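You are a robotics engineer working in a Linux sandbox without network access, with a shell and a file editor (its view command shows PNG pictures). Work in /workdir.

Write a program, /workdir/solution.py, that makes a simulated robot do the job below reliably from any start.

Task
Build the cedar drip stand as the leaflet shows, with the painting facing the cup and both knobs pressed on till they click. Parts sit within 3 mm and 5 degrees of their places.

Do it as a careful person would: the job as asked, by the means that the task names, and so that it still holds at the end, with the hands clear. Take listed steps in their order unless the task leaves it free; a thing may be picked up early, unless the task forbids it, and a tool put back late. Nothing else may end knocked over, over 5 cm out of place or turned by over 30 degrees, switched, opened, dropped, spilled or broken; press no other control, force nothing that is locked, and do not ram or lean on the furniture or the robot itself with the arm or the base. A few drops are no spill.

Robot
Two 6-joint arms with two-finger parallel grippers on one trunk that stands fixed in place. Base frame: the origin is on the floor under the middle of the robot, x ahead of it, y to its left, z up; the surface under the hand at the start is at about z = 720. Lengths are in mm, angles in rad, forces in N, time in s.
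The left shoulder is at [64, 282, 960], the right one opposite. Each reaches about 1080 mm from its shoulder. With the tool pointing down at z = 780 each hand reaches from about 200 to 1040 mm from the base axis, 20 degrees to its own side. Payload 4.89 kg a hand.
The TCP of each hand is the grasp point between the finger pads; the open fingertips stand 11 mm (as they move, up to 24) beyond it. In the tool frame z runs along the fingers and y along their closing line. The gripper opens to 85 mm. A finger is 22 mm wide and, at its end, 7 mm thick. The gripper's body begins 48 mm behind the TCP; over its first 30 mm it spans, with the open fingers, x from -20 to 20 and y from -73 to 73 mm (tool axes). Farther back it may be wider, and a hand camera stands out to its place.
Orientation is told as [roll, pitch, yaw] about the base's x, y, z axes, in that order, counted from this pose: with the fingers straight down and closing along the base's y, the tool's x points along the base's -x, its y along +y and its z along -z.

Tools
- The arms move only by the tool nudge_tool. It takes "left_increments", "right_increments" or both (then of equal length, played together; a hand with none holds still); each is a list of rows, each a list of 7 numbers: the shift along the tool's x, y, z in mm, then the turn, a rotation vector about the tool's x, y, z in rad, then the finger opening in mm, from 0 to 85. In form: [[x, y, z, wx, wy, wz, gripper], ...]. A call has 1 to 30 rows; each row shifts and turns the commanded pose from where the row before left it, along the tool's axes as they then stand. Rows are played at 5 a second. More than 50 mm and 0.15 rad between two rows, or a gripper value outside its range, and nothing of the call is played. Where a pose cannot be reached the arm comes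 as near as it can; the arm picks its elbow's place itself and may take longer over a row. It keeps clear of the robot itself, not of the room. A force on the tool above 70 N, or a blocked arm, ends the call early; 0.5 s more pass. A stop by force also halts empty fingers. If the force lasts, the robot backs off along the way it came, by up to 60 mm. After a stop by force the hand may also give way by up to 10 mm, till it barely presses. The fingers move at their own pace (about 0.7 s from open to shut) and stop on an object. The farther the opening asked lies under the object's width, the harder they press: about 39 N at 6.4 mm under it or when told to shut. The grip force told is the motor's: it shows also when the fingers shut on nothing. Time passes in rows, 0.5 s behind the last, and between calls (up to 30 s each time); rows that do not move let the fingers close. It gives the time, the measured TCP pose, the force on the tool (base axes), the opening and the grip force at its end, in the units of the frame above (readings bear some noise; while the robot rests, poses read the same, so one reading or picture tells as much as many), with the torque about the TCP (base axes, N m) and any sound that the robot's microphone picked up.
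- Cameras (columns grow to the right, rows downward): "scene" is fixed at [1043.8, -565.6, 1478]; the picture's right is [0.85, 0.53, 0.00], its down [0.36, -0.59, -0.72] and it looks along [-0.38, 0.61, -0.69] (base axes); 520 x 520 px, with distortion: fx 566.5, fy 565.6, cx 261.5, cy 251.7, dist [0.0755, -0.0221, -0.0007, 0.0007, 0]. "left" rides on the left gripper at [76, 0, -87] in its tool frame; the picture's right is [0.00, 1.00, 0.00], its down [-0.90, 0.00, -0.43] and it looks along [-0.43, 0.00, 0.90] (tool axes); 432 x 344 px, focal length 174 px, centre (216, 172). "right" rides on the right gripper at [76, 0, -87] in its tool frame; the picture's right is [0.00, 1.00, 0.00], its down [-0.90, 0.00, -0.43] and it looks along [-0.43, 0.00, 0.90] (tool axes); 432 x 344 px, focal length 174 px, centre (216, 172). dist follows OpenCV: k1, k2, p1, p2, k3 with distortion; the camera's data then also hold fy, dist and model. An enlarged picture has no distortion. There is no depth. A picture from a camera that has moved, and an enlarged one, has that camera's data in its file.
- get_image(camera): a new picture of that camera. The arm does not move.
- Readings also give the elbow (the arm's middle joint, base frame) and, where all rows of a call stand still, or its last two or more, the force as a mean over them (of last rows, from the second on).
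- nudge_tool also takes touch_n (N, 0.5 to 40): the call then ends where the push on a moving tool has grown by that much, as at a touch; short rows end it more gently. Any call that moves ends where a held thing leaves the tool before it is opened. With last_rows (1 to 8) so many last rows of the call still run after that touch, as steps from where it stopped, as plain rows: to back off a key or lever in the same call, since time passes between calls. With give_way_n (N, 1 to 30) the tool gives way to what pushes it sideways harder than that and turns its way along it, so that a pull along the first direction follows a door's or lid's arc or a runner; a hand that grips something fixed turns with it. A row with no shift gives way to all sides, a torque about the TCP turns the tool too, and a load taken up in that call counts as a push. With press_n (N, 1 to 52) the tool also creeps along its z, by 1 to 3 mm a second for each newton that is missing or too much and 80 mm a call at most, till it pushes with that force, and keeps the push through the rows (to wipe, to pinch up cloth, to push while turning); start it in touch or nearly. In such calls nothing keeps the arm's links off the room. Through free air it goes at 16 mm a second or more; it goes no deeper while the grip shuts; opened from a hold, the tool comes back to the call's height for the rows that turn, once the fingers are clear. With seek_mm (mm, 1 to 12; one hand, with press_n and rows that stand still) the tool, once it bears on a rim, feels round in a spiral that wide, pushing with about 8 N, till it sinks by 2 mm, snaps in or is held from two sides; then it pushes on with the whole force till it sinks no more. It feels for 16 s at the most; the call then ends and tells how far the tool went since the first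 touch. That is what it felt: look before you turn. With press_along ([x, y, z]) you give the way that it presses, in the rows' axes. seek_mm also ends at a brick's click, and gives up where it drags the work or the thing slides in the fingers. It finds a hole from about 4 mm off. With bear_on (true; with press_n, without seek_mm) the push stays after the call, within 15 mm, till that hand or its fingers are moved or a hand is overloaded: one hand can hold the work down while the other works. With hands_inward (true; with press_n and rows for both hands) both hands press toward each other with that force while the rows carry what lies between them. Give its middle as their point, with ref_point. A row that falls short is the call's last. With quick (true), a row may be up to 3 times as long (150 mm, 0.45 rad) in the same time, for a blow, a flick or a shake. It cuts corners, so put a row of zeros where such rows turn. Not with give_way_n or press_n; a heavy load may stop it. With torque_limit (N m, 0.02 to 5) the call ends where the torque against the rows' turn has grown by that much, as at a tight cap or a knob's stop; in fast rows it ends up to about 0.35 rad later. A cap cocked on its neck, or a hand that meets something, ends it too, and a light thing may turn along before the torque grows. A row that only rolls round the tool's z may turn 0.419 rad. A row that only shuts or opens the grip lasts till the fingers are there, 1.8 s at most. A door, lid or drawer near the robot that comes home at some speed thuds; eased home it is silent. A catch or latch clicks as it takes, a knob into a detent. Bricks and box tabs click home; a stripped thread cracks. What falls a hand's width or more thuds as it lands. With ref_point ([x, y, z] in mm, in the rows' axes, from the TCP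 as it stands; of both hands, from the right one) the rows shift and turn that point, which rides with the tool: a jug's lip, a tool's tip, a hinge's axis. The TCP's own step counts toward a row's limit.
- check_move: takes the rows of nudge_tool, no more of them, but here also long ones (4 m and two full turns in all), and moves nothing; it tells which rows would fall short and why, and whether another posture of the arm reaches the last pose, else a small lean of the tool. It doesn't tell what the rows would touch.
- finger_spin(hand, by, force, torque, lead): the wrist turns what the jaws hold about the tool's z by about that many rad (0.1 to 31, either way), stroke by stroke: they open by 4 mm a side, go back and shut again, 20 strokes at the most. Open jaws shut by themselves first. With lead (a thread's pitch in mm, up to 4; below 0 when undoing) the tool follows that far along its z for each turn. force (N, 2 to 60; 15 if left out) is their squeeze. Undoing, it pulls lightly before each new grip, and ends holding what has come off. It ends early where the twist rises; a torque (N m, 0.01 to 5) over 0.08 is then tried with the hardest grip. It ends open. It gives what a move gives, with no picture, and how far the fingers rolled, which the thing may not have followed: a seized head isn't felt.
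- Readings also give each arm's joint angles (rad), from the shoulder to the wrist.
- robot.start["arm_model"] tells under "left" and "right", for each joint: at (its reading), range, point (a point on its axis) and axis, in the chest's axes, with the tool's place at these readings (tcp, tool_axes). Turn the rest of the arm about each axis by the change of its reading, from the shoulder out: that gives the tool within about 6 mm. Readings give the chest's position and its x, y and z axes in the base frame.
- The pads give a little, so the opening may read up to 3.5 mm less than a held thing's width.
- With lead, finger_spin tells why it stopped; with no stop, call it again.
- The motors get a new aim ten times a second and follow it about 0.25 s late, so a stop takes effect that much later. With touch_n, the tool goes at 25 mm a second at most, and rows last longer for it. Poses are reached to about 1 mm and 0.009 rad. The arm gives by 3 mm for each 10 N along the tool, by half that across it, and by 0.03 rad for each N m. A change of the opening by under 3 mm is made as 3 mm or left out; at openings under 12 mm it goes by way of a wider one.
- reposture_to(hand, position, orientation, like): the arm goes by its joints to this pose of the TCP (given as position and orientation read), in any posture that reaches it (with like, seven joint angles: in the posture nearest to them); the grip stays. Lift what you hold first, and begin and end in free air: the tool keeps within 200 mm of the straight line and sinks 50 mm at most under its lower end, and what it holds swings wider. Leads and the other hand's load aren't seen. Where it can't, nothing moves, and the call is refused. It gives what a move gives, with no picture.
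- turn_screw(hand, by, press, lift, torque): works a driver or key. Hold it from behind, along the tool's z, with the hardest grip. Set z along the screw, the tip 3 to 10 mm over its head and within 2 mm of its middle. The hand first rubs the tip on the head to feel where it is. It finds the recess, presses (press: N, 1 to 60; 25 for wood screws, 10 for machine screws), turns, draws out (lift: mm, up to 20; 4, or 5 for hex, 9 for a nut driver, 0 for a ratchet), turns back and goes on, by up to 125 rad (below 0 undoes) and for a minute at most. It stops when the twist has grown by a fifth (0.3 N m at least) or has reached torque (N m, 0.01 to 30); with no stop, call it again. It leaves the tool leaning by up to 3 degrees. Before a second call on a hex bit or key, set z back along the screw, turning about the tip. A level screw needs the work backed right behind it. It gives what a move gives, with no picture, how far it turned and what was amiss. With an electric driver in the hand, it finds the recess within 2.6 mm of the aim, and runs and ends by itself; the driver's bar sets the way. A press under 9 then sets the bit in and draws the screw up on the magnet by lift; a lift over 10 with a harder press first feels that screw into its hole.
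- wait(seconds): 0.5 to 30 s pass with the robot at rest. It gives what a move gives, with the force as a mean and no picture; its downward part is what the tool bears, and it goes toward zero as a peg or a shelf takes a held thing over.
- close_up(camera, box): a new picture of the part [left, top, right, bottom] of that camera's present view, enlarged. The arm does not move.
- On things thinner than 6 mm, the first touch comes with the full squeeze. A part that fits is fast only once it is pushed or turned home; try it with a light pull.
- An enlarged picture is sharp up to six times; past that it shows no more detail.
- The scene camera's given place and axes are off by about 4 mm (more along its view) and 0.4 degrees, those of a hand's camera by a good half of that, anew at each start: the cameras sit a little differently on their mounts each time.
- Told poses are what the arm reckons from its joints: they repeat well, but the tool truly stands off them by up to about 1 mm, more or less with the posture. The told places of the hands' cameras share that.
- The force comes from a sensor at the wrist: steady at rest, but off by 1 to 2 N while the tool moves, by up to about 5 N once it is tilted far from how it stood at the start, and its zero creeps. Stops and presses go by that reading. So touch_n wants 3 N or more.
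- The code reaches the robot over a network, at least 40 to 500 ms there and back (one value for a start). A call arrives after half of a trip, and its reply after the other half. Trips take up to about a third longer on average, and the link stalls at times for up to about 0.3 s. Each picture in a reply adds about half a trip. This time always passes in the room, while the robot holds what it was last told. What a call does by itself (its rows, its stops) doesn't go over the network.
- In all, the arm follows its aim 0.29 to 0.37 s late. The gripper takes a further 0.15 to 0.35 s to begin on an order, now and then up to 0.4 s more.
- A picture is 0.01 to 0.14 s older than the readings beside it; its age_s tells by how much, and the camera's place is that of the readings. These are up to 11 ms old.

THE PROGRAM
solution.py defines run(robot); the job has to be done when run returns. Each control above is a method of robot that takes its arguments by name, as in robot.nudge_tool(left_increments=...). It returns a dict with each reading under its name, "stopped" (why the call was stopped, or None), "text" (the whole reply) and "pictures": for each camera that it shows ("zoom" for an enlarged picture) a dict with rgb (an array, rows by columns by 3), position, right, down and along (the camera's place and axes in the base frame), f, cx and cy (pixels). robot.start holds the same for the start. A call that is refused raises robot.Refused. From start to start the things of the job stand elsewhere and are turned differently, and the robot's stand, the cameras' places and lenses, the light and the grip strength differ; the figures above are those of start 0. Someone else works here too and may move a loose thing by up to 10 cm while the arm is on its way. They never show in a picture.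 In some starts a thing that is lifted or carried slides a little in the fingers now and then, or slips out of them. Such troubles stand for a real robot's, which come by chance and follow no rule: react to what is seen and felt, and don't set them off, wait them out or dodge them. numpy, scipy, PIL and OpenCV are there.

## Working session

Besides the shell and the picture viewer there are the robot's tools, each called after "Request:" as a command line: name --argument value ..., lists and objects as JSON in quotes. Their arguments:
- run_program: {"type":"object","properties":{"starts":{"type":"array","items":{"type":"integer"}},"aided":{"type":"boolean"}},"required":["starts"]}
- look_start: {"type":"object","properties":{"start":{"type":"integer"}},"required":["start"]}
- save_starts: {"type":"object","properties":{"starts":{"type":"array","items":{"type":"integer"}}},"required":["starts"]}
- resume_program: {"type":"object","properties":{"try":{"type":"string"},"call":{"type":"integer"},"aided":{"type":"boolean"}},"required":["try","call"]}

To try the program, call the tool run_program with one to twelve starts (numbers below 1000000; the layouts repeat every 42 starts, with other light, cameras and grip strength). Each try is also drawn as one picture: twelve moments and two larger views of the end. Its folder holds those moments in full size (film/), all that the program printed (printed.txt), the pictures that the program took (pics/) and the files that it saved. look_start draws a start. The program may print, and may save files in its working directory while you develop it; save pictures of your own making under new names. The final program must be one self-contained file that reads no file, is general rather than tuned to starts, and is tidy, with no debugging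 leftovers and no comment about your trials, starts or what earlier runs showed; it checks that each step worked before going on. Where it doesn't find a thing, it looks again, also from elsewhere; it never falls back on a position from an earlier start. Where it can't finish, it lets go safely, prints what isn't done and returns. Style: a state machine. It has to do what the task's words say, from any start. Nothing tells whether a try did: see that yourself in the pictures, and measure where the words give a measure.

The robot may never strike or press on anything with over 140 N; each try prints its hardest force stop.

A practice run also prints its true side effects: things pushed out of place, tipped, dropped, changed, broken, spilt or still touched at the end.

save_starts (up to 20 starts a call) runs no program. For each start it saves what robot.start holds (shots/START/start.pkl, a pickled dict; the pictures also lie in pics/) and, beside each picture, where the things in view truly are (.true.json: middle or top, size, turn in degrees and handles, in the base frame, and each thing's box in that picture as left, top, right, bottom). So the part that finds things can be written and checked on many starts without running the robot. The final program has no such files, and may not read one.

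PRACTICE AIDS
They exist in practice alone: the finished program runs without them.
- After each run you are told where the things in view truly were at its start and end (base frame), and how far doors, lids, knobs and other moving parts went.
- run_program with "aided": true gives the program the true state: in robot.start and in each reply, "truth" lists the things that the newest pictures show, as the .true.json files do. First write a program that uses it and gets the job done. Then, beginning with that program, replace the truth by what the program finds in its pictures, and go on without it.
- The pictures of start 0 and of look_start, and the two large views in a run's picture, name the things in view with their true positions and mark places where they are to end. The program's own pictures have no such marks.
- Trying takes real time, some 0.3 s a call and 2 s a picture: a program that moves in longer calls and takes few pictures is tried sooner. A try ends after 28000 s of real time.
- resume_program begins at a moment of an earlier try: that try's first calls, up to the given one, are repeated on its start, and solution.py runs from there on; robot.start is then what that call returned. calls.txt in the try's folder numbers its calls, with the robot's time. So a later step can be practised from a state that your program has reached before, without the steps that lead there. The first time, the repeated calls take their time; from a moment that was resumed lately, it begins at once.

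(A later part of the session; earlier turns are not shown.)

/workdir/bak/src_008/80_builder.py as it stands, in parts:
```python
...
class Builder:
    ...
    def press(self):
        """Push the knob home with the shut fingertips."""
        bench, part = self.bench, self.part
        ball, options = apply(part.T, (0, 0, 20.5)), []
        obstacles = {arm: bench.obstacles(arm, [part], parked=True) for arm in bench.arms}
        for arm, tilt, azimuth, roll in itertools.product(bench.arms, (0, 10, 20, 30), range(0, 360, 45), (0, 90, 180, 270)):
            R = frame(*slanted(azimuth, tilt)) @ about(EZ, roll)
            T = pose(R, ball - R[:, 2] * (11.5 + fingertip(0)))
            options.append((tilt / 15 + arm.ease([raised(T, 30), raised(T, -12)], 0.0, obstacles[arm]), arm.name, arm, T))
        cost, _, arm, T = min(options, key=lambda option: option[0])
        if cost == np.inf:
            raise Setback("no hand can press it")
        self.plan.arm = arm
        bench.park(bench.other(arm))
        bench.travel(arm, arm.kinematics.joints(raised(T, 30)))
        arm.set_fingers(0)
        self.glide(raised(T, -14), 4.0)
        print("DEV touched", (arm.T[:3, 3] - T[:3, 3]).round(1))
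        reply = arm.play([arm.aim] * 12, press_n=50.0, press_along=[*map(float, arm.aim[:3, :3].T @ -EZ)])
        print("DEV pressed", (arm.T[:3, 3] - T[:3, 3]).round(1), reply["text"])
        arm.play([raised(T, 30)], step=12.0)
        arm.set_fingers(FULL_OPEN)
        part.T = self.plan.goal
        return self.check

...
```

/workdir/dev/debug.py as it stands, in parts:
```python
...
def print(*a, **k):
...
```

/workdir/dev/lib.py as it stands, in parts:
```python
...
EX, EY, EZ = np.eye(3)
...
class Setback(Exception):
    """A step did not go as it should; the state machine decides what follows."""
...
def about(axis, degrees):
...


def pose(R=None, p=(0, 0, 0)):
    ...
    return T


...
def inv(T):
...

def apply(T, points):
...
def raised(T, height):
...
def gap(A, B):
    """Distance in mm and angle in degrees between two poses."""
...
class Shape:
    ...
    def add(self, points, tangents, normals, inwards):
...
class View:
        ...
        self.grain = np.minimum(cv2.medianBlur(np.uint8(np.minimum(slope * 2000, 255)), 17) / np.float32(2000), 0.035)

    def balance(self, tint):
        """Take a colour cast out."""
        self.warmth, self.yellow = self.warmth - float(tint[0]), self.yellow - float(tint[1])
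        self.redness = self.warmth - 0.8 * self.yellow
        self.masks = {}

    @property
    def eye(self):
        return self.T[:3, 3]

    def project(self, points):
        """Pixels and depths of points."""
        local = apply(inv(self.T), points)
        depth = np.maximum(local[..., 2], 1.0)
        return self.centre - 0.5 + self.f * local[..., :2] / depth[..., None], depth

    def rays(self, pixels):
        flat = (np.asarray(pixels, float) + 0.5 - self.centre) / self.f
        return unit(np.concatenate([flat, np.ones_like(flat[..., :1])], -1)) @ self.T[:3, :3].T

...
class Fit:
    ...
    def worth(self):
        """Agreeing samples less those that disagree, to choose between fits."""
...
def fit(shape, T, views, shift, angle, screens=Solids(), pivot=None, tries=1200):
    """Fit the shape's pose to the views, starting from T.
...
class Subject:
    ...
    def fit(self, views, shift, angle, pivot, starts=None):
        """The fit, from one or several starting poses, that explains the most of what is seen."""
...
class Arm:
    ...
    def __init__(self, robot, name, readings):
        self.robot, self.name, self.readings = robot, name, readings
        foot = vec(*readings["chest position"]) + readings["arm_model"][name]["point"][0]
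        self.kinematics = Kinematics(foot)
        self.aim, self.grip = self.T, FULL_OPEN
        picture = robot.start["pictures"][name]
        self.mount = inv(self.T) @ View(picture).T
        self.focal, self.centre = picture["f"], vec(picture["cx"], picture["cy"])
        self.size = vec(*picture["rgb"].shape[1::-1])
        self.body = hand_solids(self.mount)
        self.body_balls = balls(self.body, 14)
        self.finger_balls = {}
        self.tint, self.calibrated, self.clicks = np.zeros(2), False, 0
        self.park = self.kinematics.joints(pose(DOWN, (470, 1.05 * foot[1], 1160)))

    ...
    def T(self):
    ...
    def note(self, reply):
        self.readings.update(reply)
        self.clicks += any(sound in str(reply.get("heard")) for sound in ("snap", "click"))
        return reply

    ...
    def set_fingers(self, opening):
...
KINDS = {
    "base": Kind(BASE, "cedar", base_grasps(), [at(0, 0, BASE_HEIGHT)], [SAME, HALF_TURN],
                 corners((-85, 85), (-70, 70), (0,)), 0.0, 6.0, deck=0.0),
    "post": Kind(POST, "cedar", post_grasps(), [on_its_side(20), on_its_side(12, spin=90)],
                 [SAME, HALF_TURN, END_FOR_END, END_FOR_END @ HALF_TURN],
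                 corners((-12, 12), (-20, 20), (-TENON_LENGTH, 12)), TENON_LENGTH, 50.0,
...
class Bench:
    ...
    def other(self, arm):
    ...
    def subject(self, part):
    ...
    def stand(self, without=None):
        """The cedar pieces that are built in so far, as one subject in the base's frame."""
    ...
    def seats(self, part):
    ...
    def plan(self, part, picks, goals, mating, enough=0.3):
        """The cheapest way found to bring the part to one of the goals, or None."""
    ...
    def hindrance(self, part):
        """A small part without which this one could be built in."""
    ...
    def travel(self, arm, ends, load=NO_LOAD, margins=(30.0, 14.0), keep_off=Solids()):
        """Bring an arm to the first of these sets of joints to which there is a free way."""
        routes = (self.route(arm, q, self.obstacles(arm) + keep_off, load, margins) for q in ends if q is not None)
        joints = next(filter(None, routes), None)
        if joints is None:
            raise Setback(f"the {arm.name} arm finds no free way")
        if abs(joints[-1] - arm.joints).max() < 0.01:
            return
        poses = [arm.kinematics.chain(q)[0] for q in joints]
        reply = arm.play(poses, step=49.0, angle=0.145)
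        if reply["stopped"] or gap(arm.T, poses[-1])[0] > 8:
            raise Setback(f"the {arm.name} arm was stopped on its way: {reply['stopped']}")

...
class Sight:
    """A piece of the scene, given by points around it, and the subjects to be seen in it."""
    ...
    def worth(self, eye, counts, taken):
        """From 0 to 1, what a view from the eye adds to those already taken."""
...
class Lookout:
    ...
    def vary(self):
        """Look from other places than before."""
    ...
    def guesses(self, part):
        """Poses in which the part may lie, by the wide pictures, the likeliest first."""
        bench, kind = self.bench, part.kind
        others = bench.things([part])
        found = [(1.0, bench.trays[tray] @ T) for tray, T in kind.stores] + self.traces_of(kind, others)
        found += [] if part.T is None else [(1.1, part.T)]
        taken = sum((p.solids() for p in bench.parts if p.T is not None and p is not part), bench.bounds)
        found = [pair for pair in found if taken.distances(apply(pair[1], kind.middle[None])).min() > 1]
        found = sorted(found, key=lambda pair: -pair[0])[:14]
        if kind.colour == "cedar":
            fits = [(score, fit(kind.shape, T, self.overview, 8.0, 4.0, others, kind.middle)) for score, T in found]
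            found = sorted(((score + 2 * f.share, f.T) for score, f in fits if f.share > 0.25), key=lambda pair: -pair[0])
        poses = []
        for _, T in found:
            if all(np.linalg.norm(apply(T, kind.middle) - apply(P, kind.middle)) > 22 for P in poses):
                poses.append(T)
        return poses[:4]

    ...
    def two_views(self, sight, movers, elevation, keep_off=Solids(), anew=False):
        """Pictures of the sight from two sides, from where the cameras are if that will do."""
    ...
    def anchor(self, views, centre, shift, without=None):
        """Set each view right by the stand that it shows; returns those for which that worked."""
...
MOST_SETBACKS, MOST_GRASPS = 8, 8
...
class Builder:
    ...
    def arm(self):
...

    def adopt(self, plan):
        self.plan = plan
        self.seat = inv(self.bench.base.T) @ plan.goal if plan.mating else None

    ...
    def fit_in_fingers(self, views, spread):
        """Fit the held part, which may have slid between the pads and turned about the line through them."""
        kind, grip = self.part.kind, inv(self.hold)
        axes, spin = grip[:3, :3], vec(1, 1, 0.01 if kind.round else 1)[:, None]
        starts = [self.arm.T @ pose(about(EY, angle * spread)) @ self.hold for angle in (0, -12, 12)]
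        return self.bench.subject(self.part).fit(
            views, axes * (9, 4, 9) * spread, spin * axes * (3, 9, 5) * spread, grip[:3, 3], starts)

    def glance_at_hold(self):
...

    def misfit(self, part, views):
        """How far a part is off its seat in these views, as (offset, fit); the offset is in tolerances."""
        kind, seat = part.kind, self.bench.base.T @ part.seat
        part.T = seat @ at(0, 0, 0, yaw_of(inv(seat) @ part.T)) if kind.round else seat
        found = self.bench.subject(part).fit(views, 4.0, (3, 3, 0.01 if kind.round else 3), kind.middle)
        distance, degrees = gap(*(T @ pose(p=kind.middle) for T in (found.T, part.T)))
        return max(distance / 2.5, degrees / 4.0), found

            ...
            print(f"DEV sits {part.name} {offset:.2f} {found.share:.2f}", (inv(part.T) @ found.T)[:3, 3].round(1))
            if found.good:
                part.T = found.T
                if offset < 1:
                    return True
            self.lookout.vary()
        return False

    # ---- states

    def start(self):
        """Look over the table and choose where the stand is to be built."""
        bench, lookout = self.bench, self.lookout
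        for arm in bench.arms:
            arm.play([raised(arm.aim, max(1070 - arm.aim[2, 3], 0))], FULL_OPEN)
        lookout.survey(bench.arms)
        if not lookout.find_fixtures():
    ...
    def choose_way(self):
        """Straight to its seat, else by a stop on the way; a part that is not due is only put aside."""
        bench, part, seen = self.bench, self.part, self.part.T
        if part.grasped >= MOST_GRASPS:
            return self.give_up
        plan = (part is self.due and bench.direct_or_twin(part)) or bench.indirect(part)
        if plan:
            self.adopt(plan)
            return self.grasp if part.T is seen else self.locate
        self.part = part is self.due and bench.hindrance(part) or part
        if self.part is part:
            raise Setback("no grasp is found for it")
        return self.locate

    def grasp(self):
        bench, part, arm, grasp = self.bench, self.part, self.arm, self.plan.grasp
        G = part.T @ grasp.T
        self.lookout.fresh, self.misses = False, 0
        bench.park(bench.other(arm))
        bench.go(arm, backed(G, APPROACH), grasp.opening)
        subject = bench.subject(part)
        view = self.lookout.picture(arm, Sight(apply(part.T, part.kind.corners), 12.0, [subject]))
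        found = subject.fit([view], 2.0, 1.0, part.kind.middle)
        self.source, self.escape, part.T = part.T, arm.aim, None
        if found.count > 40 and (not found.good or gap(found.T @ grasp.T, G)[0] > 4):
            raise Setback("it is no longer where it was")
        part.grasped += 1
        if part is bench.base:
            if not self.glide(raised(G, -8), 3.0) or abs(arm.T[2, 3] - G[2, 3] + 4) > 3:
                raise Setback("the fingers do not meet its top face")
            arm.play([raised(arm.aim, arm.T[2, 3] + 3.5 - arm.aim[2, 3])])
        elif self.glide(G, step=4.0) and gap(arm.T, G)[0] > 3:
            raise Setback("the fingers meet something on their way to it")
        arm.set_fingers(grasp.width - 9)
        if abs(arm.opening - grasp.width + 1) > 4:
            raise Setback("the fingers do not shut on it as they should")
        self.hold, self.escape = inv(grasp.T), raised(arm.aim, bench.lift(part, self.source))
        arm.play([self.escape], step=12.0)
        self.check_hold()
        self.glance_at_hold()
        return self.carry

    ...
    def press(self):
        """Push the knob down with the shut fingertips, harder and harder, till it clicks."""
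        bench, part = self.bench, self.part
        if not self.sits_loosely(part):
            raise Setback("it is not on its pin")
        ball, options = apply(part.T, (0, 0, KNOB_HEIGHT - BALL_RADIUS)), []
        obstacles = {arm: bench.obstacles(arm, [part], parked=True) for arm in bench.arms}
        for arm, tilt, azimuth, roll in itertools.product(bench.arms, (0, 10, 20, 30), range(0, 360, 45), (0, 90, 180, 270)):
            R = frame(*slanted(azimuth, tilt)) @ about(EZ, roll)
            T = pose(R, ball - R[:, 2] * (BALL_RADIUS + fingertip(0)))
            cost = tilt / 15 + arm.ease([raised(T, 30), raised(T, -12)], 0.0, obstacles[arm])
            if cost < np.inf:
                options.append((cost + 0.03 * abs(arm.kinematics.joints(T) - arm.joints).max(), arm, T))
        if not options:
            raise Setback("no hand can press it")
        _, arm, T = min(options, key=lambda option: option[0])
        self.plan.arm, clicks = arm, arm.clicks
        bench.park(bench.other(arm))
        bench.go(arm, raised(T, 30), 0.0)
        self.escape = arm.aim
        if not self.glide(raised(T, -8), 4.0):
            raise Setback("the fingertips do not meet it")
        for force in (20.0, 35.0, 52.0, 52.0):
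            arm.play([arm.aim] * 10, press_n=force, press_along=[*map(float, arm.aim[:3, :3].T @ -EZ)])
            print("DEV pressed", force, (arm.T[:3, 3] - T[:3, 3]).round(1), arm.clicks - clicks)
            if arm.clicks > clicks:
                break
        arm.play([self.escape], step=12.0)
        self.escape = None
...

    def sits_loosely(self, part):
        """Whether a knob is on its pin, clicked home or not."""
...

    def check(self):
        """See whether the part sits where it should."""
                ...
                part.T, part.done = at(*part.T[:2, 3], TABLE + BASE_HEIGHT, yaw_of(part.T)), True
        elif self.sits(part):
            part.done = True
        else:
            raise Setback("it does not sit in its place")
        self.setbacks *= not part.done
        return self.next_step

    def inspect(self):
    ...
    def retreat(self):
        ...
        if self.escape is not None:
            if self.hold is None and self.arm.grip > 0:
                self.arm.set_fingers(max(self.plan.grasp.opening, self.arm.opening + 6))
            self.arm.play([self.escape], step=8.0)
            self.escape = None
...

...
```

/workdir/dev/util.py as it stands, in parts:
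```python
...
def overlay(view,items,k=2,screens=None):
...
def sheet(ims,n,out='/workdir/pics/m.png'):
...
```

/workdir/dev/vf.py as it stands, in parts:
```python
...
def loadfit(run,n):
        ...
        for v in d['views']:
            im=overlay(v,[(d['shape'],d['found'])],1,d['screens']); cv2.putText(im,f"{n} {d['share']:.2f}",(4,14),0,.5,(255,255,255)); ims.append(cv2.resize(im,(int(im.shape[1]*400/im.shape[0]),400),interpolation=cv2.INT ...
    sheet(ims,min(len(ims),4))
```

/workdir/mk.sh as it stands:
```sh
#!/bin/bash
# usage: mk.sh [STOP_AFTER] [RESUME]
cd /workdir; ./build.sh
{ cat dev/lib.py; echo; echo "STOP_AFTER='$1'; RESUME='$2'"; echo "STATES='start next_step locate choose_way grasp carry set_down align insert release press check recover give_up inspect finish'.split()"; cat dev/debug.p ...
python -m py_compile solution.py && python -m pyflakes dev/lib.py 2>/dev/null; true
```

```bash
cd /workdir; python - <<'E'
p='src/80_builder.py'; s=open(p).read()
def rep(a,b):
    global s
    assert s.count(a)==1,(s.count(a),a)
    s=s.replace(a,b)
old=s[s.index('    def sits_loosely'):s.index('    def check(self)')]; rep(old,'')
old=s[s.index('    def misfit'):s.index('    # ---- states')]
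rep(old,'''    def misfit(self, part, views, proud=0.0):
        """How far a part is off its seat in these views, in tolerances, and its fit."""
        kind, part.T = part.kind, self.bench.base.T @ part.seat
        found = self.bench.subject(part).fit(views, (4, 4, 4 + proud / 2), (3, 3, 0.01 if kind.round else 3), kind.middle)
        sunk = raised(found.T, -np.clip(found.T[2, 3] - part.T[2, 3], 0, proud))
        distance, degrees = gap(*(T @ pose(p=kind.middle) for T in (sunk, part.T)))
        return max(distance / 2.5, degrees / (8.0 if proud else 4.0)), found

    def sits(self, part, proud=0.0):
        """Whether the part is seen in its seat, or up to `proud` above; in doubt it is looked at from elsewhere."""
        bench = self.bench
        for attempt in range(3):
            part.T = bench.base.T @ part.seat
            sight = Sight(apply(part.T, part.kind.corners), 16.0, [bench.subject(part), bench.stand(part)])
            views = self.lookout.two_views(sight, [bench.other(self.arm), self.arm], 40.0, anew=attempt > 0)
            offset, found = self.misfit(part, self.lookout.anchor(views, sight.centre, 5.0, part), proud)
            print(f"DEV sits {part.name} {offset:.2f} {found.share:.2f}", (inv(part.T) @ found.T)[:3, 3].round(1))
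            if found.good:
                part.T = found.T
                if offset < 1:
                    return True
            self.lookout.vary()
        return False

''')
rep('''        if not self.sits_loosely(part):''','''        if not self.sits(part, proud=7.0):''')
rep('''        starts = [self.arm.T @ pose(about(EY, angle * spread)) @ self.hold for angle in (0, -12, 12)]
        return self.bench.subject(self.part).fit(
            views, axes * (9, 4, 9) * spread, spin * axes * (3, 9, 5) * spread, grip[:3, 3], starts)
''','''        subject = self.bench.subject(self.part)
        starts = [self.arm.T @ pose(about(EY, angle * spread)) @ self.hold for angle in (0, -12, 12)]
        near = subject.fit(views, 3.0, spin * axes * 2.0, grip[:3, 3])
        far = subject.fit(views, axes * (9, 4, 9) * spread, spin * axes * (3, 9, 5) * spread, grip[:3, 3], starts)
        return far if far.worth() > near.worth() + 0.04 * near.count else near
''')
rep('''        self.source, self.escape, part.T = part.T, arm.aim, None
''','''        self.source, self.escape = part.T, arm.aim
''')
rep('''        self.part = part is self.due and bench.hindrance(part) or part
        if self.part is part:
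            raise Setback("no grasp is found for it")
        return self.locate
''','''        hindrance = bench.hindrance(part) if part is self.due else None
        if not hindrance:
            raise Setback("no grasp is found for it")
        self.part = hindrance
        return self.locate
''')
rep('''        if part.grasped >= MOST_GRASPS:
            return self.give_up
''','''        if part.kind is KINDS["knob"] and self.plan and gap(pose(p=seen[:3, 3]), pose(p=bench.seats(part)[0][:3, 3]))[0] < 7:
            return self.press
        if part.grasped >= MOST_GRASPS:
            return self.give_up
''')
rep('''        elif self.sits(part):
            part.done = True
        else:
            raise Setback("it does not sit in its place")
        self.setbacks *= not part.done
        return self.next_step
''','''        elif not self.sits(part):
            raise Setback("it does not sit in its place")
        elif part.kind is KINDS["knob"] and not self.clicked and (inv(bench.base.T @ part.seat) @ part.T)[2, 3] > 1.1:
            raise Setback("it has not clicked")
        else:
            part.done = True
        if part.done:
            self.setbacks = 0
        return self.next_step
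''')
rep('''    def adopt(self, plan):''','''    @property
    def clicked(self):
        """Whether a click was heard since the part was taken."""
        return any(arm.heard_click for arm in self.bench.arms)

    def adopt(self, plan):''')
rep('''        self.lookout.fresh, self.misses = False, 0
''','''        self.lookout.fresh, self.misses = False, 0
        arm.heard_click = bench.other(arm).heard_click = False
''')
rep("        self.plan.arm, clicks = arm, arm.clicks\n","        self.plan.arm = arm\n")
rep("arm.clicks - clicks)","self.clicked)")
rep("            if arm.clicks > clicks:\n","            if self.clicked:\n")
rep('''            if self.hold is None and self.arm.grip > 0:
                self.arm.set_fingers(max(self.plan.grasp.opening, self.arm.opening + 6))
''','''            if self.hold is None and self.arm.grips:
                self.arm.set_fingers(self.arm.opening + 12)
''')
open(p,'w').write(s)
p='src/40_arm.py'; s=open(p).read()
rep("self.clicks += any(","self.heard_click |= any(")
rep("self.tint, self.calibrated, self.clicks = np.zeros(2), False, 0","self.tint, self.calibrated, self.heard_click = np.zeros(2), False, False")
open(p,'w').write(s)
p='src/60_bench.py'; s=open(p).read()
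rep("arm.joints).max() < 0.01:","arm.joints).max() < 0.004:")
open(p,'w').write(s)
p='src/70_lookout.py'; s=open(p).read()
rep('''        found += [] if part.T is None else [(1.1, part.T)]
''','''        found += [] if part.T is None else [(1.1, part.T)]
        found += [(0.3, bench.seats(part)[0])] if part.grasped else []
''')
open(p,'w').write(s)
E
./mk.sh; cat > dev/names.py <<'E'
import ast,builtins,sys
src=open('/workdir/dev/lib.py').read(); t=ast.parse(src)
defs=set(dir(builtins))
for n in ast.walk(t):
    if isinstance(n,ast.Name) and isinstance(n.ctx,ast.Store): defs.add(n.id)
    elif isinstance(n,(ast.FunctionDef,ast.ClassDef)): defs.add(n.name)
    elif isinstance(n,ast.arg): defs.add(n.arg)
    elif isinstance(n,ast.alias): defs.add((n.asname or n.name).split('.')[0])
    elif isinstance(n,ast.ExceptHandler) and n.name: defs.add(n.name)
used={n.id for n in ast.walk(t) if isinstance(n,ast.Name) and isinstance(n.ctx,ast.Load)}
attrs={n.attr for n in ast.walk(t) if isinstance(n,ast.Attribute) and isinstance(n.ctx,ast.Load)}
print('undefined',used-defs)
print('unused',[n.name for n in ast.walk(t) if isinstance(n,(ast.FunctionDef,ast.ClassDef)) and n.name not in used|attrs and not n.name.startswith('__')])
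stored={n.attr for n in ast.walk(t) if isinstance(n,ast.Attribute) and isinstance(n.ctx,ast.Store)}|{n.name for n in ast.walk(t) if isinstance(n,ast.FunctionDef)}
print('self attrs undefined',{n.attr for n in ast.walk(t) if isinstance(n,ast.Attribute) and isinstance(n.value,ast.Name) and n.value.id in('self','bench','arm','part','kind','lookout','found','plan','grasp')}-stored)
print('unused consts',[x.id for n in t.body if isinstance(n,ast.Assign) for x in ast.walk(n.targets[0]) if isinstance(x,ast.Name) and x.id not in used])
print('long',[i+1 for i,l in enumerate(src.split('\n')) if len(l)>120])
E
python dev/names.py
```

```text
undefined set()
unused ['on_level']
self attrs undefined {'append', 'sort'}
unused consts []
long [658, 755, 1266, 1601, 1649, 1867, 1920, 2039, 2086]
```

Request:
run_program --starts '[0,2,3,6,7,13]'

```text
start 0: the program ran to its end; ended at 1093 s after 499 calls; force stops 0; side effects: none; picture: runs/009_start0/film.png
truly, at the start (base frame, mm): cedar stand base middle [661.0, 38.0, 732.0], turned 7.0 degrees; grooved post middle [695.0, -292.0, 756.0], turned 90.0 degrees; grooved post middle [695.0, -229.0, 756.0], turned 90.0 degrees; painted panel middle [625.0, -140.0, 788.0], turned 180.0 degrees; little blue cup middle [500.0, 476.0, 749.0], turned 136.0 degrees; cedar top board middle [755.0, 280.0, 747.0], turned 90.0 degrees; new coffee sock middle [595.0, 241.0, 786.0], turned 180.0 degrees; dark knob middle [755.0, -152.0, 740.0], turned -129.0 degrees; dark knob middle [826.0, -40.0, 732.0], turned 36.0 degrees; drip stand leaflet middle [434.0, 35.0, 853.0], turned 90.0 degrees; sock board middle [685.0, 280.0, 769.0], turned 90.0 degrees; post board middle [685.0, -210.0, 735.0], turned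 90.0 degrees; white collecting cup middle [385.0, -445.0, 745.0], turned 90.0 degrees
truly, at the end (base frame, mm): cedar stand base middle [656.0, 35.0, 732.0], turned -136.0 degrees; grooved post middle [624.0, -22.0, 825.0], turned 44.0 degrees; grooved post middle [714.0, 64.0, 825.0], turned -136.0 degrees; painted panel middle [669.0, 21.0, 800.0], turned -136.0 degrees; little blue cup middle [639.0, 54.0, 769.0], turned -96.0 degrees; cedar top board middle [656.0, 35.0, 907.0], turned -137.0 degrees; new coffee sock middle [619.0, 71.0, 881.0], turned -135.0 degrees; dark knob middle [624.0, -22.0, 930.0], turned -83.0 degrees; dark knob middle [714.0, 64.0, 930.0], turned -136.0 degrees; white collecting cup middle [385.0, -445.0, 745.0], turned 90.0 degrees
truly, parts that move: corn mill crank turns from 0 (shut) to 360 (open) degrees: -0 at the start, -0 to -0 on the way, -0 at the end; mailer right back ear turns from 90 (shut) to 0 (open) degrees: 0 at the start, 0 to 0 on the way, 0 at the end
setback with the panel: it meets something above its seat
setback with the first knob: it does not go into its seat
the drip stand is built

start 2: the program ran to its end; ended at 732 s after 378 calls; force stops 0; side effects: none; picture: runs/009_start2/film.png
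truly, at the start (base frame, mm): cedar stand base middle [842.0, -116.0, 732.0], turned 161.0 degrees; grooved post middle [787.0, -445.0, 756.0], turned 89.0 degrees; grooved post middle [788.0, -382.0, 756.0], turned 89.0 degrees; painted panel middle [718.0, -292.0, 788.0], turned 179.0 degrees; little blue cup middle [707.0, 300.0, 749.0], turned 175.0 degrees; cedar top board middle [852.0, 127.0, 747.0], turned 89.0 degrees; new coffee sock middle [692.0, 89.0, 786.0], turned 179.0 degrees; dark knob middle [833.0, -293.0, 744.0], turned 89.0 degrees; dark knob middle [1008.0, -265.0, 732.0], turned 37.0 degrees; drip stand leaflet middle [529.0, -115.0, 853.0], turned 89.0 degrees; sock board middle [783.0, 127.0, 769.0], turned 89.0 degrees; post board middle [778.0, -363.0, 735.0], turned 89.0 degrees; white collecting cup middle [485.0, -595.0, 745.0], turned 90.0 degrees
truly, at the end (base frame, mm): cedar stand base middle [750.0, -117.0, 732.0], turned -141.0 degrees; grooved post middle [811.0, -93.0, 824.0], turned -141.0 degrees; grooved post middle [715.0, -171.0, 824.0], turned 38.0 degrees; painted panel middle [725.0, -298.0, 788.0], turned 179.0 degrees; little blue cup middle [707.0, 300.0, 749.0], turned 175.0 degrees; cedar top board middle [852.0, 127.0, 747.0], turned 89.0 degrees; new coffee sock middle [692.0, 89.0, 786.0], turned 179.0 degrees; dark knob middle [833.0, -293.0, 744.0], turned 89.0 degrees; dark knob middle [1008.0, -265.0, 732.0], turned 37.0 degrees
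truly, parts that move: corn mill crank turns from 0 (shut) to 360 (open) degrees: -0 at the start, -0 to -0 on the way, -0 at the end
setback with the panel: it does not go into its seat
setback with the panel: it does not go into its seat
setback with the panel: something is in the way where it is to be set down
setback with the panel: something is in the way where it is to be set down
setback with the panel: something is in the way where it is to be set down
setback with the panel: something is in the way where it is to be set down
setback with the panel: something is in the way where it is to be set down
setback with the panel: something is in the way where it is to be set down
setback with the panel: something is in the way where it is to be set down
not done: panel, cup, top board, first knob, second knob, sock

start 3: the program ran to its end; ended at 1089 s after 457 calls; force stops 0; side effects: none; picture: runs/009_start3/film.png
truly, at the start (base frame, mm): cedar stand base middle [847.0, 25.0, 732.0], turned 71.0 degrees; grooved post middle [787.0, -306.0, 756.0], turned 90.0 degrees; grooved post middle [788.0, -243.0, 756.0], turned 90.0 degrees; painted panel middle [718.0, -153.0, 788.0], turned 180.0 degrees; little blue cup middle [549.0, 435.0, 749.0], turned -11.0 degrees; cedar top board middle [851.0, 266.0, 747.0], turned 90.0 degrees; new coffee sock middle [690.0, 228.0, 786.0], turned 180.0 degrees; dark knob middle [815.0, -133.0, 740.0], turned -53.0 degrees; dark knob middle [1018.0, -196.0, 732.0], turned -31.0 degrees; sock board middle [781.0, 266.0, 769.0], turned 90.0 degrees; post board middle [778.0, -224.0, 735.0], turned 90.0 degrees; white collecting cup middle [485.0, -445.0, 745.0], turned 90.0 degrees; drip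 stand leaflet middle [528.0, 23.0, 853.0], turned 90.0 degrees
truly, at the end (base frame, mm): cedar stand base middle [750.0, 23.0, 732.0], turned -140.0 degrees; grooved post middle [715.0, -33.0, 824.0], turned 40.0 degrees; grooved post middle [811.0, 47.0, 824.0], turned -141.0 degrees; painted panel middle [762.0, 7.0, 800.0], turned -140.0 degrees; little blue cup middle [735.0, 41.0, 769.0], turned 119.0 degrees; cedar top board middle [750.0, 23.0, 907.0], turned -140.0 degrees; new coffee sock middle [717.0, 60.0, 882.0], turned -139.0 degrees; dark knob middle [715.0, -33.0, 930.0], turned 95.0 degrees; dark knob middle [811.0, 47.0, 930.0], turned 90.0 degrees; white collecting cup middle [485.0, -445.0, 745.0], turned 90.0 degrees
truly, parts that move: corn mill crank turns from 0 (shut) to 360 (open) degrees: -0 at the start, -0 to -0 on the way, -0 at the end
setback with the panel: it does not go into its seat
the drip stand is built

start 6: the program ran to its end; ended at 1481 s after 672 calls; force stops 0; side effects: none; picture: runs/009_start6/film.png
truly, at the start (base frame, mm): cedar stand base middle [856.0, 29.0, 732.0], turned 90.0 degrees; grooved post middle [794.0, -301.0, 756.0], turned 88.0 degrees; grooved post middle [796.0, -238.0, 756.0], turned 88.0 degrees; painted panel middle [728.0, -147.0, 788.0], turned 178.0 degrees; little blue cup middle [726.0, 504.0, 749.0], turned -127.0 degrees; cedar top board middle [870.0, 269.0, 747.0], turned 88.0 degrees; new coffee sock middle [709.0, 234.0, 786.0], turned 178.0 degrees; dark knob middle [845.0, -161.0, 740.0], turned 8.0 degrees; dark knob middle [680.0, -77.0, 732.0], turned 77.0 degrees; sock board middle [800.0, 271.0, 769.0], turned 88.0 degrees;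 drip stand leaflet middle [542.0, 33.0, 853.0], turned 88.0 degrees; post board middle [786.0, -219.0, 735.0], turned 88.0 degrees
truly, at the end (base frame, mm): cedar stand base middle [775.0, 38.0, 732.0], turned -142.0 degrees; grooved post middle [739.0, -16.0, 824.0], turned 39.0 degrees; grooved post middle [836.0, 61.0, 824.0], turned -142.0 degrees; painted panel middle [825.0, -66.0, 739.0], turned -174.0 degrees; little blue cup middle [726.0, 504.0, 749.0], turned -127.0 degrees; cedar top board middle [870.0, 269.0, 747.0], turned 88.0 degrees; new coffee sock middle [709.0, 234.0, 786.0], turned 178.0 degrees; dark knob middle [846.0, -165.0, 740.0], turned -64.0 degrees; dark knob middle [684.0, -472.0, 736.0], turned -180.0 degrees; white collecting cup middle [485.0, -445.0, 745.0], turned 90.0 degrees
truly, parts that move: corn mill crank turns from 0 (shut) to 360 (open) degrees: -0 at the start, -0 to -0 on the way, -0 at the end
setback with the panel: it does not go into its seat
setback with the panel: it does not go into its seat
setback with the panel: it does not go into its seat
setback with the panel: it does not go into its seat
setback with the panel: it does not go into its seat
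setback with the panel: it is not made out in the fingers
setback with the panel: something is in the way where it is to be set down
setback with the panel: the stand is not found
setback with the panel: the stand is not found
not done: panel, cup, top board, first knob, second knob, sock

start 7: the program ran to its end; ended at 1819 s after 672 calls; force stops 0; side effects: none; picture: runs/009_start7/film.png
truly, at the start (base frame, mm): cedar stand base middle [855.0, -55.0, 732.0], turned 163.0 degrees; grooved post middle [846.0, -392.0, 756.0], turned 90.0 degrees; grooved post middle [846.0, -329.0, 756.0], turned 90.0 degrees; painted panel middle [775.0, -240.0, 788.0], turned 180.0 degrees; little blue cup middle [783.0, 317.0, 754.0], turned -172.0 degrees; cedar top board middle [905.0, 180.0, 747.0], turned 90.0 degrees; new coffee sock middle [745.0, 141.0, 786.0], turned -180.0 degrees; dark knob middle [890.0, -240.0, 744.0], turned 90.0 degrees; dark knob middle [1037.0, -278.0, 732.0], turned -22.0 degrees; drip stand leaflet middle [584.0, -65.0, 853.0], turned 90.0 degrees; sock board middle [835.0, 180.0, 769.0], turned 90.0 degrees; white collecting cup middle [535.0, -545.0, 745.0], turned 90.0 degrees; post board middle [835.0, -310.0, 735.0], turned 90.0 degrees
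truly, at the end (base frame, mm): cedar stand base middle [796.0, -65.0, 732.0], turned -164.0 degrees; grooved post middle [862.0, -67.0, 824.0], turned -164.0 degrees; grooved post middle [742.0, -101.0, 824.0], turned 15.0 degrees; painted panel middle [803.0, -84.0, 800.0], turned -164.0 degrees; little blue cup middle [789.0, -41.0, 769.0], turned -151.0 degrees; cedar top board middle [796.0, -65.0, 907.0], turned -164.0 degrees; new coffee sock middle [781.0, -14.0, 882.0], turned -161.0 degrees; dark knob middle [742.0, -101.0, 930.0], turned -27.0 degrees; dark knob middle [862.0, -67.0, 930.0], turned -109.0 degrees; white collecting cup middle [535.0, -545.0, 745.0], turned 90.0 degrees
truly, parts that move: mailer back wall turns from 90 (shut) to 0 (open) degrees: -0 at the start, -0 to -0 on the way, -0 at the end; corn mill crank turns from 0 (shut) to 360 (open) degrees: -0 at the start, -0 to -0 on the way, -0 at the end
setback with the panel: it does not go into its seat
setback with the panel: it has slipped out of the fingers
setback with the sock: it is not made out in the fingers
setback with the sock: it is not made out in the fingers
setback with the sock: the right arm was stopped on its way: None
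setback with the sock: it does not sit in its place
setback with the sock: the stand is not where it was
setback with the sock: the stand is not found
setback with the sock: the stand is not found
setback with the sock: the stand is not found
setback with the sock: the left arm finds no free way
not done: sock

start 13: the program ran to its end; ended at 739 s after 307 calls; force stops 0; side effects: none; picture: runs/009_start13/film.png
truly, at the start (base frame, mm): cedar stand base middle [747.0, -113.0, 732.0], turned -9.0 degrees; grooved post middle [699.0, -444.0, 756.0], turned 91.0 degrees; grooved post middle [698.0, -381.0, 756.0], turned 91.0 degrees; painted panel middle [625.0, -293.0, 788.0], turned -179.0 degrees; little blue cup middle [556.0, 240.0, 757.0], turned -173.0 degrees; cedar top board middle [746.0, 130.0, 747.0], turned 91.0 degrees; new coffee sock middle [587.0, 87.0, 786.0], turned -179.0 degrees; dark knob middle [756.0, -262.0, 740.0], turned -84.0 degrees; dark knob middle [630.0, -192.0, 732.0], turned -109.0 degrees; post board middle [687.0, -362.0, 735.0], turned 91.0 degrees; sock board middle [676.0, 128.0, 769.0], turned 91.0 degrees; drip stand leaflet middle [430.0, -123.0, 853.0], turned 91.0 degrees
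truly, at the end (base frame, mm): cedar stand base middle [651.0, -117.0, 732.0], turned -138.0 degrees; grooved post middle [575.0, -138.0, 760.0], turned 16.0 degrees; grooved post middle [618.0, -174.0, 824.0], turned 41.0 degrees; painted panel middle [617.0, -299.0, 788.0], turned -179.0 degrees; little blue cup middle [556.0, 240.0, 757.0], turned -173.0 degrees; cedar top board middle [746.0, 130.0, 747.0], turned 91.0 degrees; new coffee sock middle [587.0, 87.0, 786.0], turned -179.0 degrees; dark knob middle [752.0, -263.0, 740.0], turned -157.0 degrees; dark knob middle [637.0, -615.0, 732.0], turned 177.0 degrees
truly, parts that move: corn mill crank turns from 0 (shut) to 360 (open) degrees: -0 at the start, -0 to -0 on the way, -0 at the end
setback with the panel: the stand is not where it was
setback with the panel: the stand is not where it was
setback with the panel: the stand is not where it was
setback with the panel: the stand is not where it was
setback with the panel: something is in the way where it is to be set down
setback with the panel: something is in the way where it is to be set down
setback with the panel: something is in the way where it is to be set down
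setback with the panel: something is in the way where it is to be set down
setback with the panel: something is in the way where it is to be set down
not done: panel, cup, top board, first knob, second knob, sock
```

```bash
cd /workdir; cp -r src bak/src_009; cat > dev/lg.sh <<'E'
#!/bin/bash
# lg.sh RUN FROM TO : brief log
sed -n "/$2/,/$3/p" /workdir/runs/$1/log.txt | sed 's/ stopped in row \([0-9]*\).*/ STOP\1/; s/  */ /g' | cut -c1-${W:-130}
E
chmod +x dev/lg.sh; dev/lg.sh 009_start2 'locate .panel' 'SETBACK' | head -90
```

```text
== locate [panel] call 115 cpu 75
 116 t=290.6 nudge l n=24 p=[ 468.7 441.8 1157. ] F=[-0.3 -0.6 0.4] o=85.2 
 118 t=294.1 nudge r n=10 p=[ 785.7 -409.1 842.1] F=[-3.4 1.5 0.2] o=36.0 
 120 t=298.4 nudge r n=15 p=[ 782.2 -281.8 917.9] F=[ 0.9 -0.2 -0.2] o=36.0 
 fit#36 panel views 2 share 0.87 n 588 moved [-1.84 -0.73 -0.12] [-0.24 -0.01 -0.1 ] 0.3s
 at [ 717.9 -291.4 727.9] yaw 179.2 z [ 0. -0. 1.]
== choose_way [panel] call 121 cpu 77
 plan right cost 0.00 final True mating True grasp [ 0. 0. 120.] z [ 0. 0. -1.] x [ 1. -0. 0.] goal [ 763.3 -133.1 740. ] yaw -141
== grasp [panel] call 121 cpu 77
 122 t=299.8 nudge l n=1 p=[ 469.4 441.8 1157.9] F=[ 0. -0.4 0.2] o=85.2 
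 123 t=301.1 nudge r n=1 p=[ 783. -282.4 917.9] F=[ 1.4 -0.5 -0.1] o=21.9 
 124 t=304.6 nudge r n=13 p=[ 718. -292.6 902.8] F=[ 0.3 0. -0.3] o=21.9 
 fit#37 panel views 1 share 0.89 n 158 moved [0.84 0.35 0.25] [0.22 0.02 0.34] 0.0s
 126 t=308.5 nudge r n=14 {'touch_n': 5.0} p=[ 717.9 -292.2 847.7] F=[ 0.4 -0.2 0.2] o=21.9 
 127 t=309.8 nudge r n=1 p=[ 717.9 -292.2 847.6] F=[ 0. -0.3 0.4] o=6.0 
 128 t=311.2 nudge r n=3 p=[ 718. -292.4 882.7] F=[ 0. -0.2 -0.9] o=6.0 
 fit#38 panel views 1 share 0.97 n 112 moved [ 0.09 -0.18 0.4 ] [ 0.27 -0.32 -0.16] 0.0s
 fit#39 panel views 1 share 0.97 n 112 moved [ 0.11 -0.15 0.66] [ 0.29 -0.35 -0.2 ] 0.1s
== carry [panel] call 129 cpu 78
 130 t=316.2 nudge r n=19 p=[ 765.2 -133.2 1054.8] F=[-0.2 0.3 -0.8] o=6.0 
== align [panel] call 130 cpu 78
 132 t=320.9 nudge l n=13 p=[ 696.1 -13.9 1127.4] F=[0.1 1.5 0.9] o=85.2 
 fit#40 stand views 1 share 0.68 n 589 moved [-0.42 1.13 -0.04] [-0.09 -0.14 0.05] 0.1s
 fit#41 stand views 1 share 0.68 n 571 moved [-0.18 -0.44 -0.06] [-0.03 -0.01 -0.03] 0.1s
 fit#42 panel views 2 share 0.89 n 438 moved [ 0. 0.19 -0.22] [-0.07 0.07 -0.28] 0.0s
 fit#43 panel views 2 share 0.89 n 438 moved [-0. 0.21 -0.23] [-0.08 0.06 -0.3 ] 0.3s
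 134 t=322.4 nudge r n=1 p=[ 764.1 -133.9 1054.3] F=[-0.4 -0.3 -0.6] o=6.0 
 135 t=324.6 nudge r n=7 {'touch_n': 5.0} p=[ 764.3 -134. 1028.3] F=[ 0.3 -0.2 -0.2] o=6.0 
 138 t=333.9 nudge l n=30 p=[ 646.9 109.7 1154. ] F=[-0.5 0.2 1. ] o=85.2 
 139 t=340.3 nudge l n=28 p=[774.2 -15.4 914.7] F=[-0.3 0.1 1.6] o=85.2 
 fit#44 stand views 1 share 0.73 n 582 moved [-0.23 -1.91 -0.04] [-0. -0.01 0.04] 0.1s
 fit#45 stand views 1 share 0.69 n 529 moved [-1.1 -2.07 -0.25] [-0.11 -0.05 -0.17] 0.1s
 fit#46 panel views 2 share 0.92 n 339 moved [-0.21 -1.99 -0.21] [0.11 0.22 0.64] 0.0s
== insert [panel] call 140 cpu 82
 141 t=341.5 nudge r n=1 p=[ 765. -133.5 1021.9] F=[ 0. 0.2 -0.7] o=6.0 
 142 t=342.5 nudge r n=1 p=[ 764.9 -133.4 1021.8] F=[ 0.1 0.2 -0.6] o=6.0 
 143 t=343.4 nudge r n=1 p=[ 763.9 -133.8 1021.9] F=[-0.2 -0.1 -0.6] o=6.0 
 144 t=344.4 nudge r n=1 p=[ 763.9 -133.7 1021.8] F=[-0.3 -0.4 -0.7] o=6.0 
 145 t=345.3 nudge r n=1 p=[ 763.8 -133.7 1021.8] F=[ 0. -0.1 -0.6] o=6.0 
 146 t=346.3 nudge r n=1 p=[ 763.9 -133.7 1021.7] F=[-0.5 -0.3 -0.3] o=6.0 
 147 t=347.6 nudge r n=30 {'touch_n': 6.0} p=[ 764.5 -133. 1019.5] F=[ 0.1 -0.2 1.1] o=6.0 STOP4
 DEV short 160.0
 148 t=348.8 nudge r n=2 p=[ 764.9 -133.2 1027.2] F=[ 0.2 -0.2 -0.4] o=6.0 
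 151 t=354.3 nudge l n=15 p=[755.7 -16.2 941. ] F=[0.1 1.3 0.7] o=85.2 
 fit#47 stand views 1 share 0.71 n 515 moved [-1.11 -0.09 -0.21] [-0.12 -0.01 -0.11] 0.1s
 fit#48 stand views 1 share 0.70 n 989 moved [-0.13 0.3 -0.26] [-0.1 0.2 0.29] 0.1s
 fit#49 panel views 2 share 0.93 n 323 moved [0.04 0.17 0.32] [ 0.12 -0.08 0.35] 0.0s
== insert [panel] call 152 cpu 84
 153 t=355.6 nudge r n=1 p=[ 764.4 -134. 1021.3] F=[-0.3 -0.5 -0.7] o=6.0 
 154 t=357.0 nudge r n=30 {'touch_n': 6.0} p=[ 764.5 -133.6 1019.5] F=[-0.3 -0.3 0.7] o=6.0 STOP4
 DEV short 160.0
 155 t=358.2 nudge r n=2 p=[ 764.1 -133.7 1026.8] F=[ 0.2 -0.2 -0.4] o=6.0 
 158 t=364.4 nudge l n=16 p=[795.4 -16.4 922.5] F=[-0.9 0.1 0.7] o=85.2 
 fit#50 stand views 1 share 0.69 n 994 moved [-0.11 -0.03 -0.29] [-0.13 0.17 0.06] 0.1s
 fit#51 stand views 1 share 0.75 n 636 moved [-0.89 -0.16 -0.21] [-0.13 -0.06 -0.34] 0.1s
 fit#52 panel views 2 share 0.93 n 328 moved [-0.78 0.13 0.31] [-0.05 0.18 0.04] 0.0s
== insert [panel] call 159 cpu 86
 160 t=365.8 nudge r n=1 p=[ 764.9 -134.6 1021.7] F=[ 0. -0.4 -0.3] o=6.0 
 161 t=366.7 nudge r n=1 p=[ 764.7 -134.5 1021.5] F=[ 0. -0.3 -0.5] o=6.0 
 162 t=367.7 nudge r n=1 p=[ 763.3 -135. 1021.4] F=[-0.2 0.1 -0.3] o=6.0 
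 163 t=368.6 nudge r n=1 p=[ 764. -134.1 1021. ] F=[-0.4 -0.3 -0.5] o=6.0 
 164 t=369.6 nudge r n=1 p=[ 764.6 -134.7 1020.7] F=[-0.2 -0.4 -0.4] o=6.0 
 165 t=370.5 nudge r n=1 p=[ 764.6 -134.6 1021.3] F=[ 0.2 -0.1 -0.6] o=6.0 
 166 t=372.0 nudge r n=30 {'touch_n': 6.0} p=[ 764. -134.2 1019.4] F=[-0.3 0.1 0.3] o=6.0 STOP4
 DEV short 160.0
 167 t=373.2 nudge r n=2 p=[ 763.9 -134.3 1027.5] F=[ 0. 0.2 -0.7] o=6.0 
 170 t=382.2 nudge l n=27 p=[724.1 -31.9 965.7] F=[0.8 1.3 1.2] o=85.2 
 fit#53 stand views 1 share 0.73 n 649 moved [-0.68 -0.19 -0.1 ] [-0.05 -0.06 -0.4 ] 0.1s
 fit#54 stand views 1 share 0.75 n 1052 moved [ 0.1 0.29 -0.22] [-0.23 0.29 0.08] 0.1s
 fit#55 panel views 2 share 0.94 n 326 moved [-0.08 0.36 -0.12] [0.05 0.31 0.06] 0.1s
== insert [panel] call 171 cpu 89
 172 t=383.5 nudge r n=1 p=[ 765.1 -132.6 1021.7] F=[-0.2 0. -0.3] o=6.0 
 173 t=384.5 nudge r n=1 p=[ 765. -132.9 1021.8] F=[0.4 0.1 0.4] o=6.0 
 174 t=385.8 nudge r n=30 {'touch_n': 6.0} p=[ 765.1 -132.9 1019.5] F=[-0.2 0.2 0.9] o=6.0 STOP4
 DEV short 160.0
 175 t=387.0 nudge r n=2 p=[ 765.3 -132.8 1027.3] F=[ 0.4 -0.2 -0.9] o=6.0 
 178 t=395.3 nudge l n=30 p=[ 749.3 -20.3 1044.7] F=[-0.5 0.3 1. ] o=85.2 
 179 t=396.9 nudge l n=4 p=[795.1 -16.6 922.3] F=[-0.6 0. 0.9] o=85.2 
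 fit#56 stand views 1 share 0.76 n 1052 moved [ 0.06 -0.12 -0.14] [-0.25 0.29 0.01] 0.1s
 fit#57 stand views 1 share 0.73 n 640 moved [-1.05 -0.24 -0.17] [-0.08 -0.04 -0.41] 0.1s
 fit#58 panel views 2 share 0.94 n 326 moved [ 0.06 -0.13 -0.13] [0.21 0.14 0.03] 0.1s
== insert [panel] call 180 cpu 91
 181 t=398.3 nudge r n=1 p=[ 764.2 -134.6 1021.9] F=[-0.5 -0.2 -0.2] o=6.0 
 182 t=399.2 nudge r n=1 p=[ 764.2 -134.5 1021.7] F=[-0.4 0. -0.2] o=6.0 
 183 t=400.2 nudge r n=1 p=[ 763.7 -133.4 1021.6] F=[-0.2 -0.4 -0.5] o=6.0 
 184 t=401.1 nudge r n=1 p=[ 763.8 -133.6 1021.4] F=[-0.3 0. -0.2] o=6.0 
 185 t=402.1 nudge r n=1 p=[ 763.2 -134.5 1022.2] F=[ 0.1 -0.4 0.2] o=6.0 
 186 t=403.1 nudge r n=1 p=[ 764. -134.2 1022. ] F=[-0.1 -0.1 -0.4] o=6.0 
 187 t=404.5 nudge r n=30 {'touch_n': 6.0} p=[ 764.6 -134.1 1019.5] F=[-0.3 0.1 1.3] o=6.0 STOP5
 DEV short 159.7
```

View /workdir/runs/009_start0/film.png

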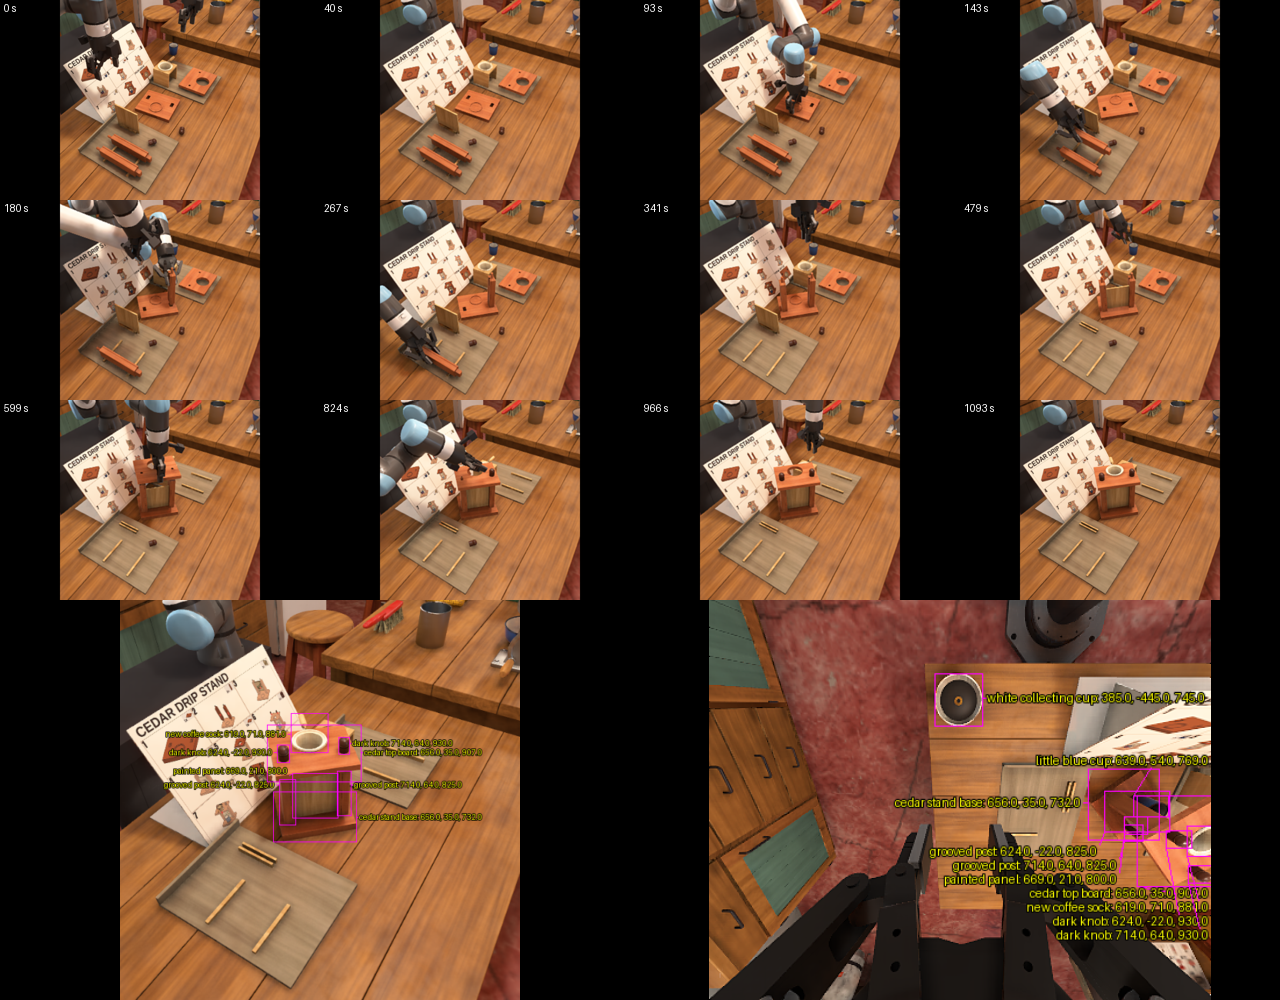

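```bash
cd /workdir/dev; cat > vf2.py <<'E'
from vf import *
ims=[]
for n in map(int,sys.argv[2:]):
    d=loadfit(sys.argv[1],n)
    for v in d['views']:
        im=overlay(v,[(d['shape'],d['found'])],2,d['screens']); cv2.putText(im,f"{n} {d['share']:.2f}",(4,14),0,.5,(255,255,255)); ims.append(im)
sheet(ims,2)
E
python vf2.py 009_start2 50 51 52
```

```text
(no output)
```

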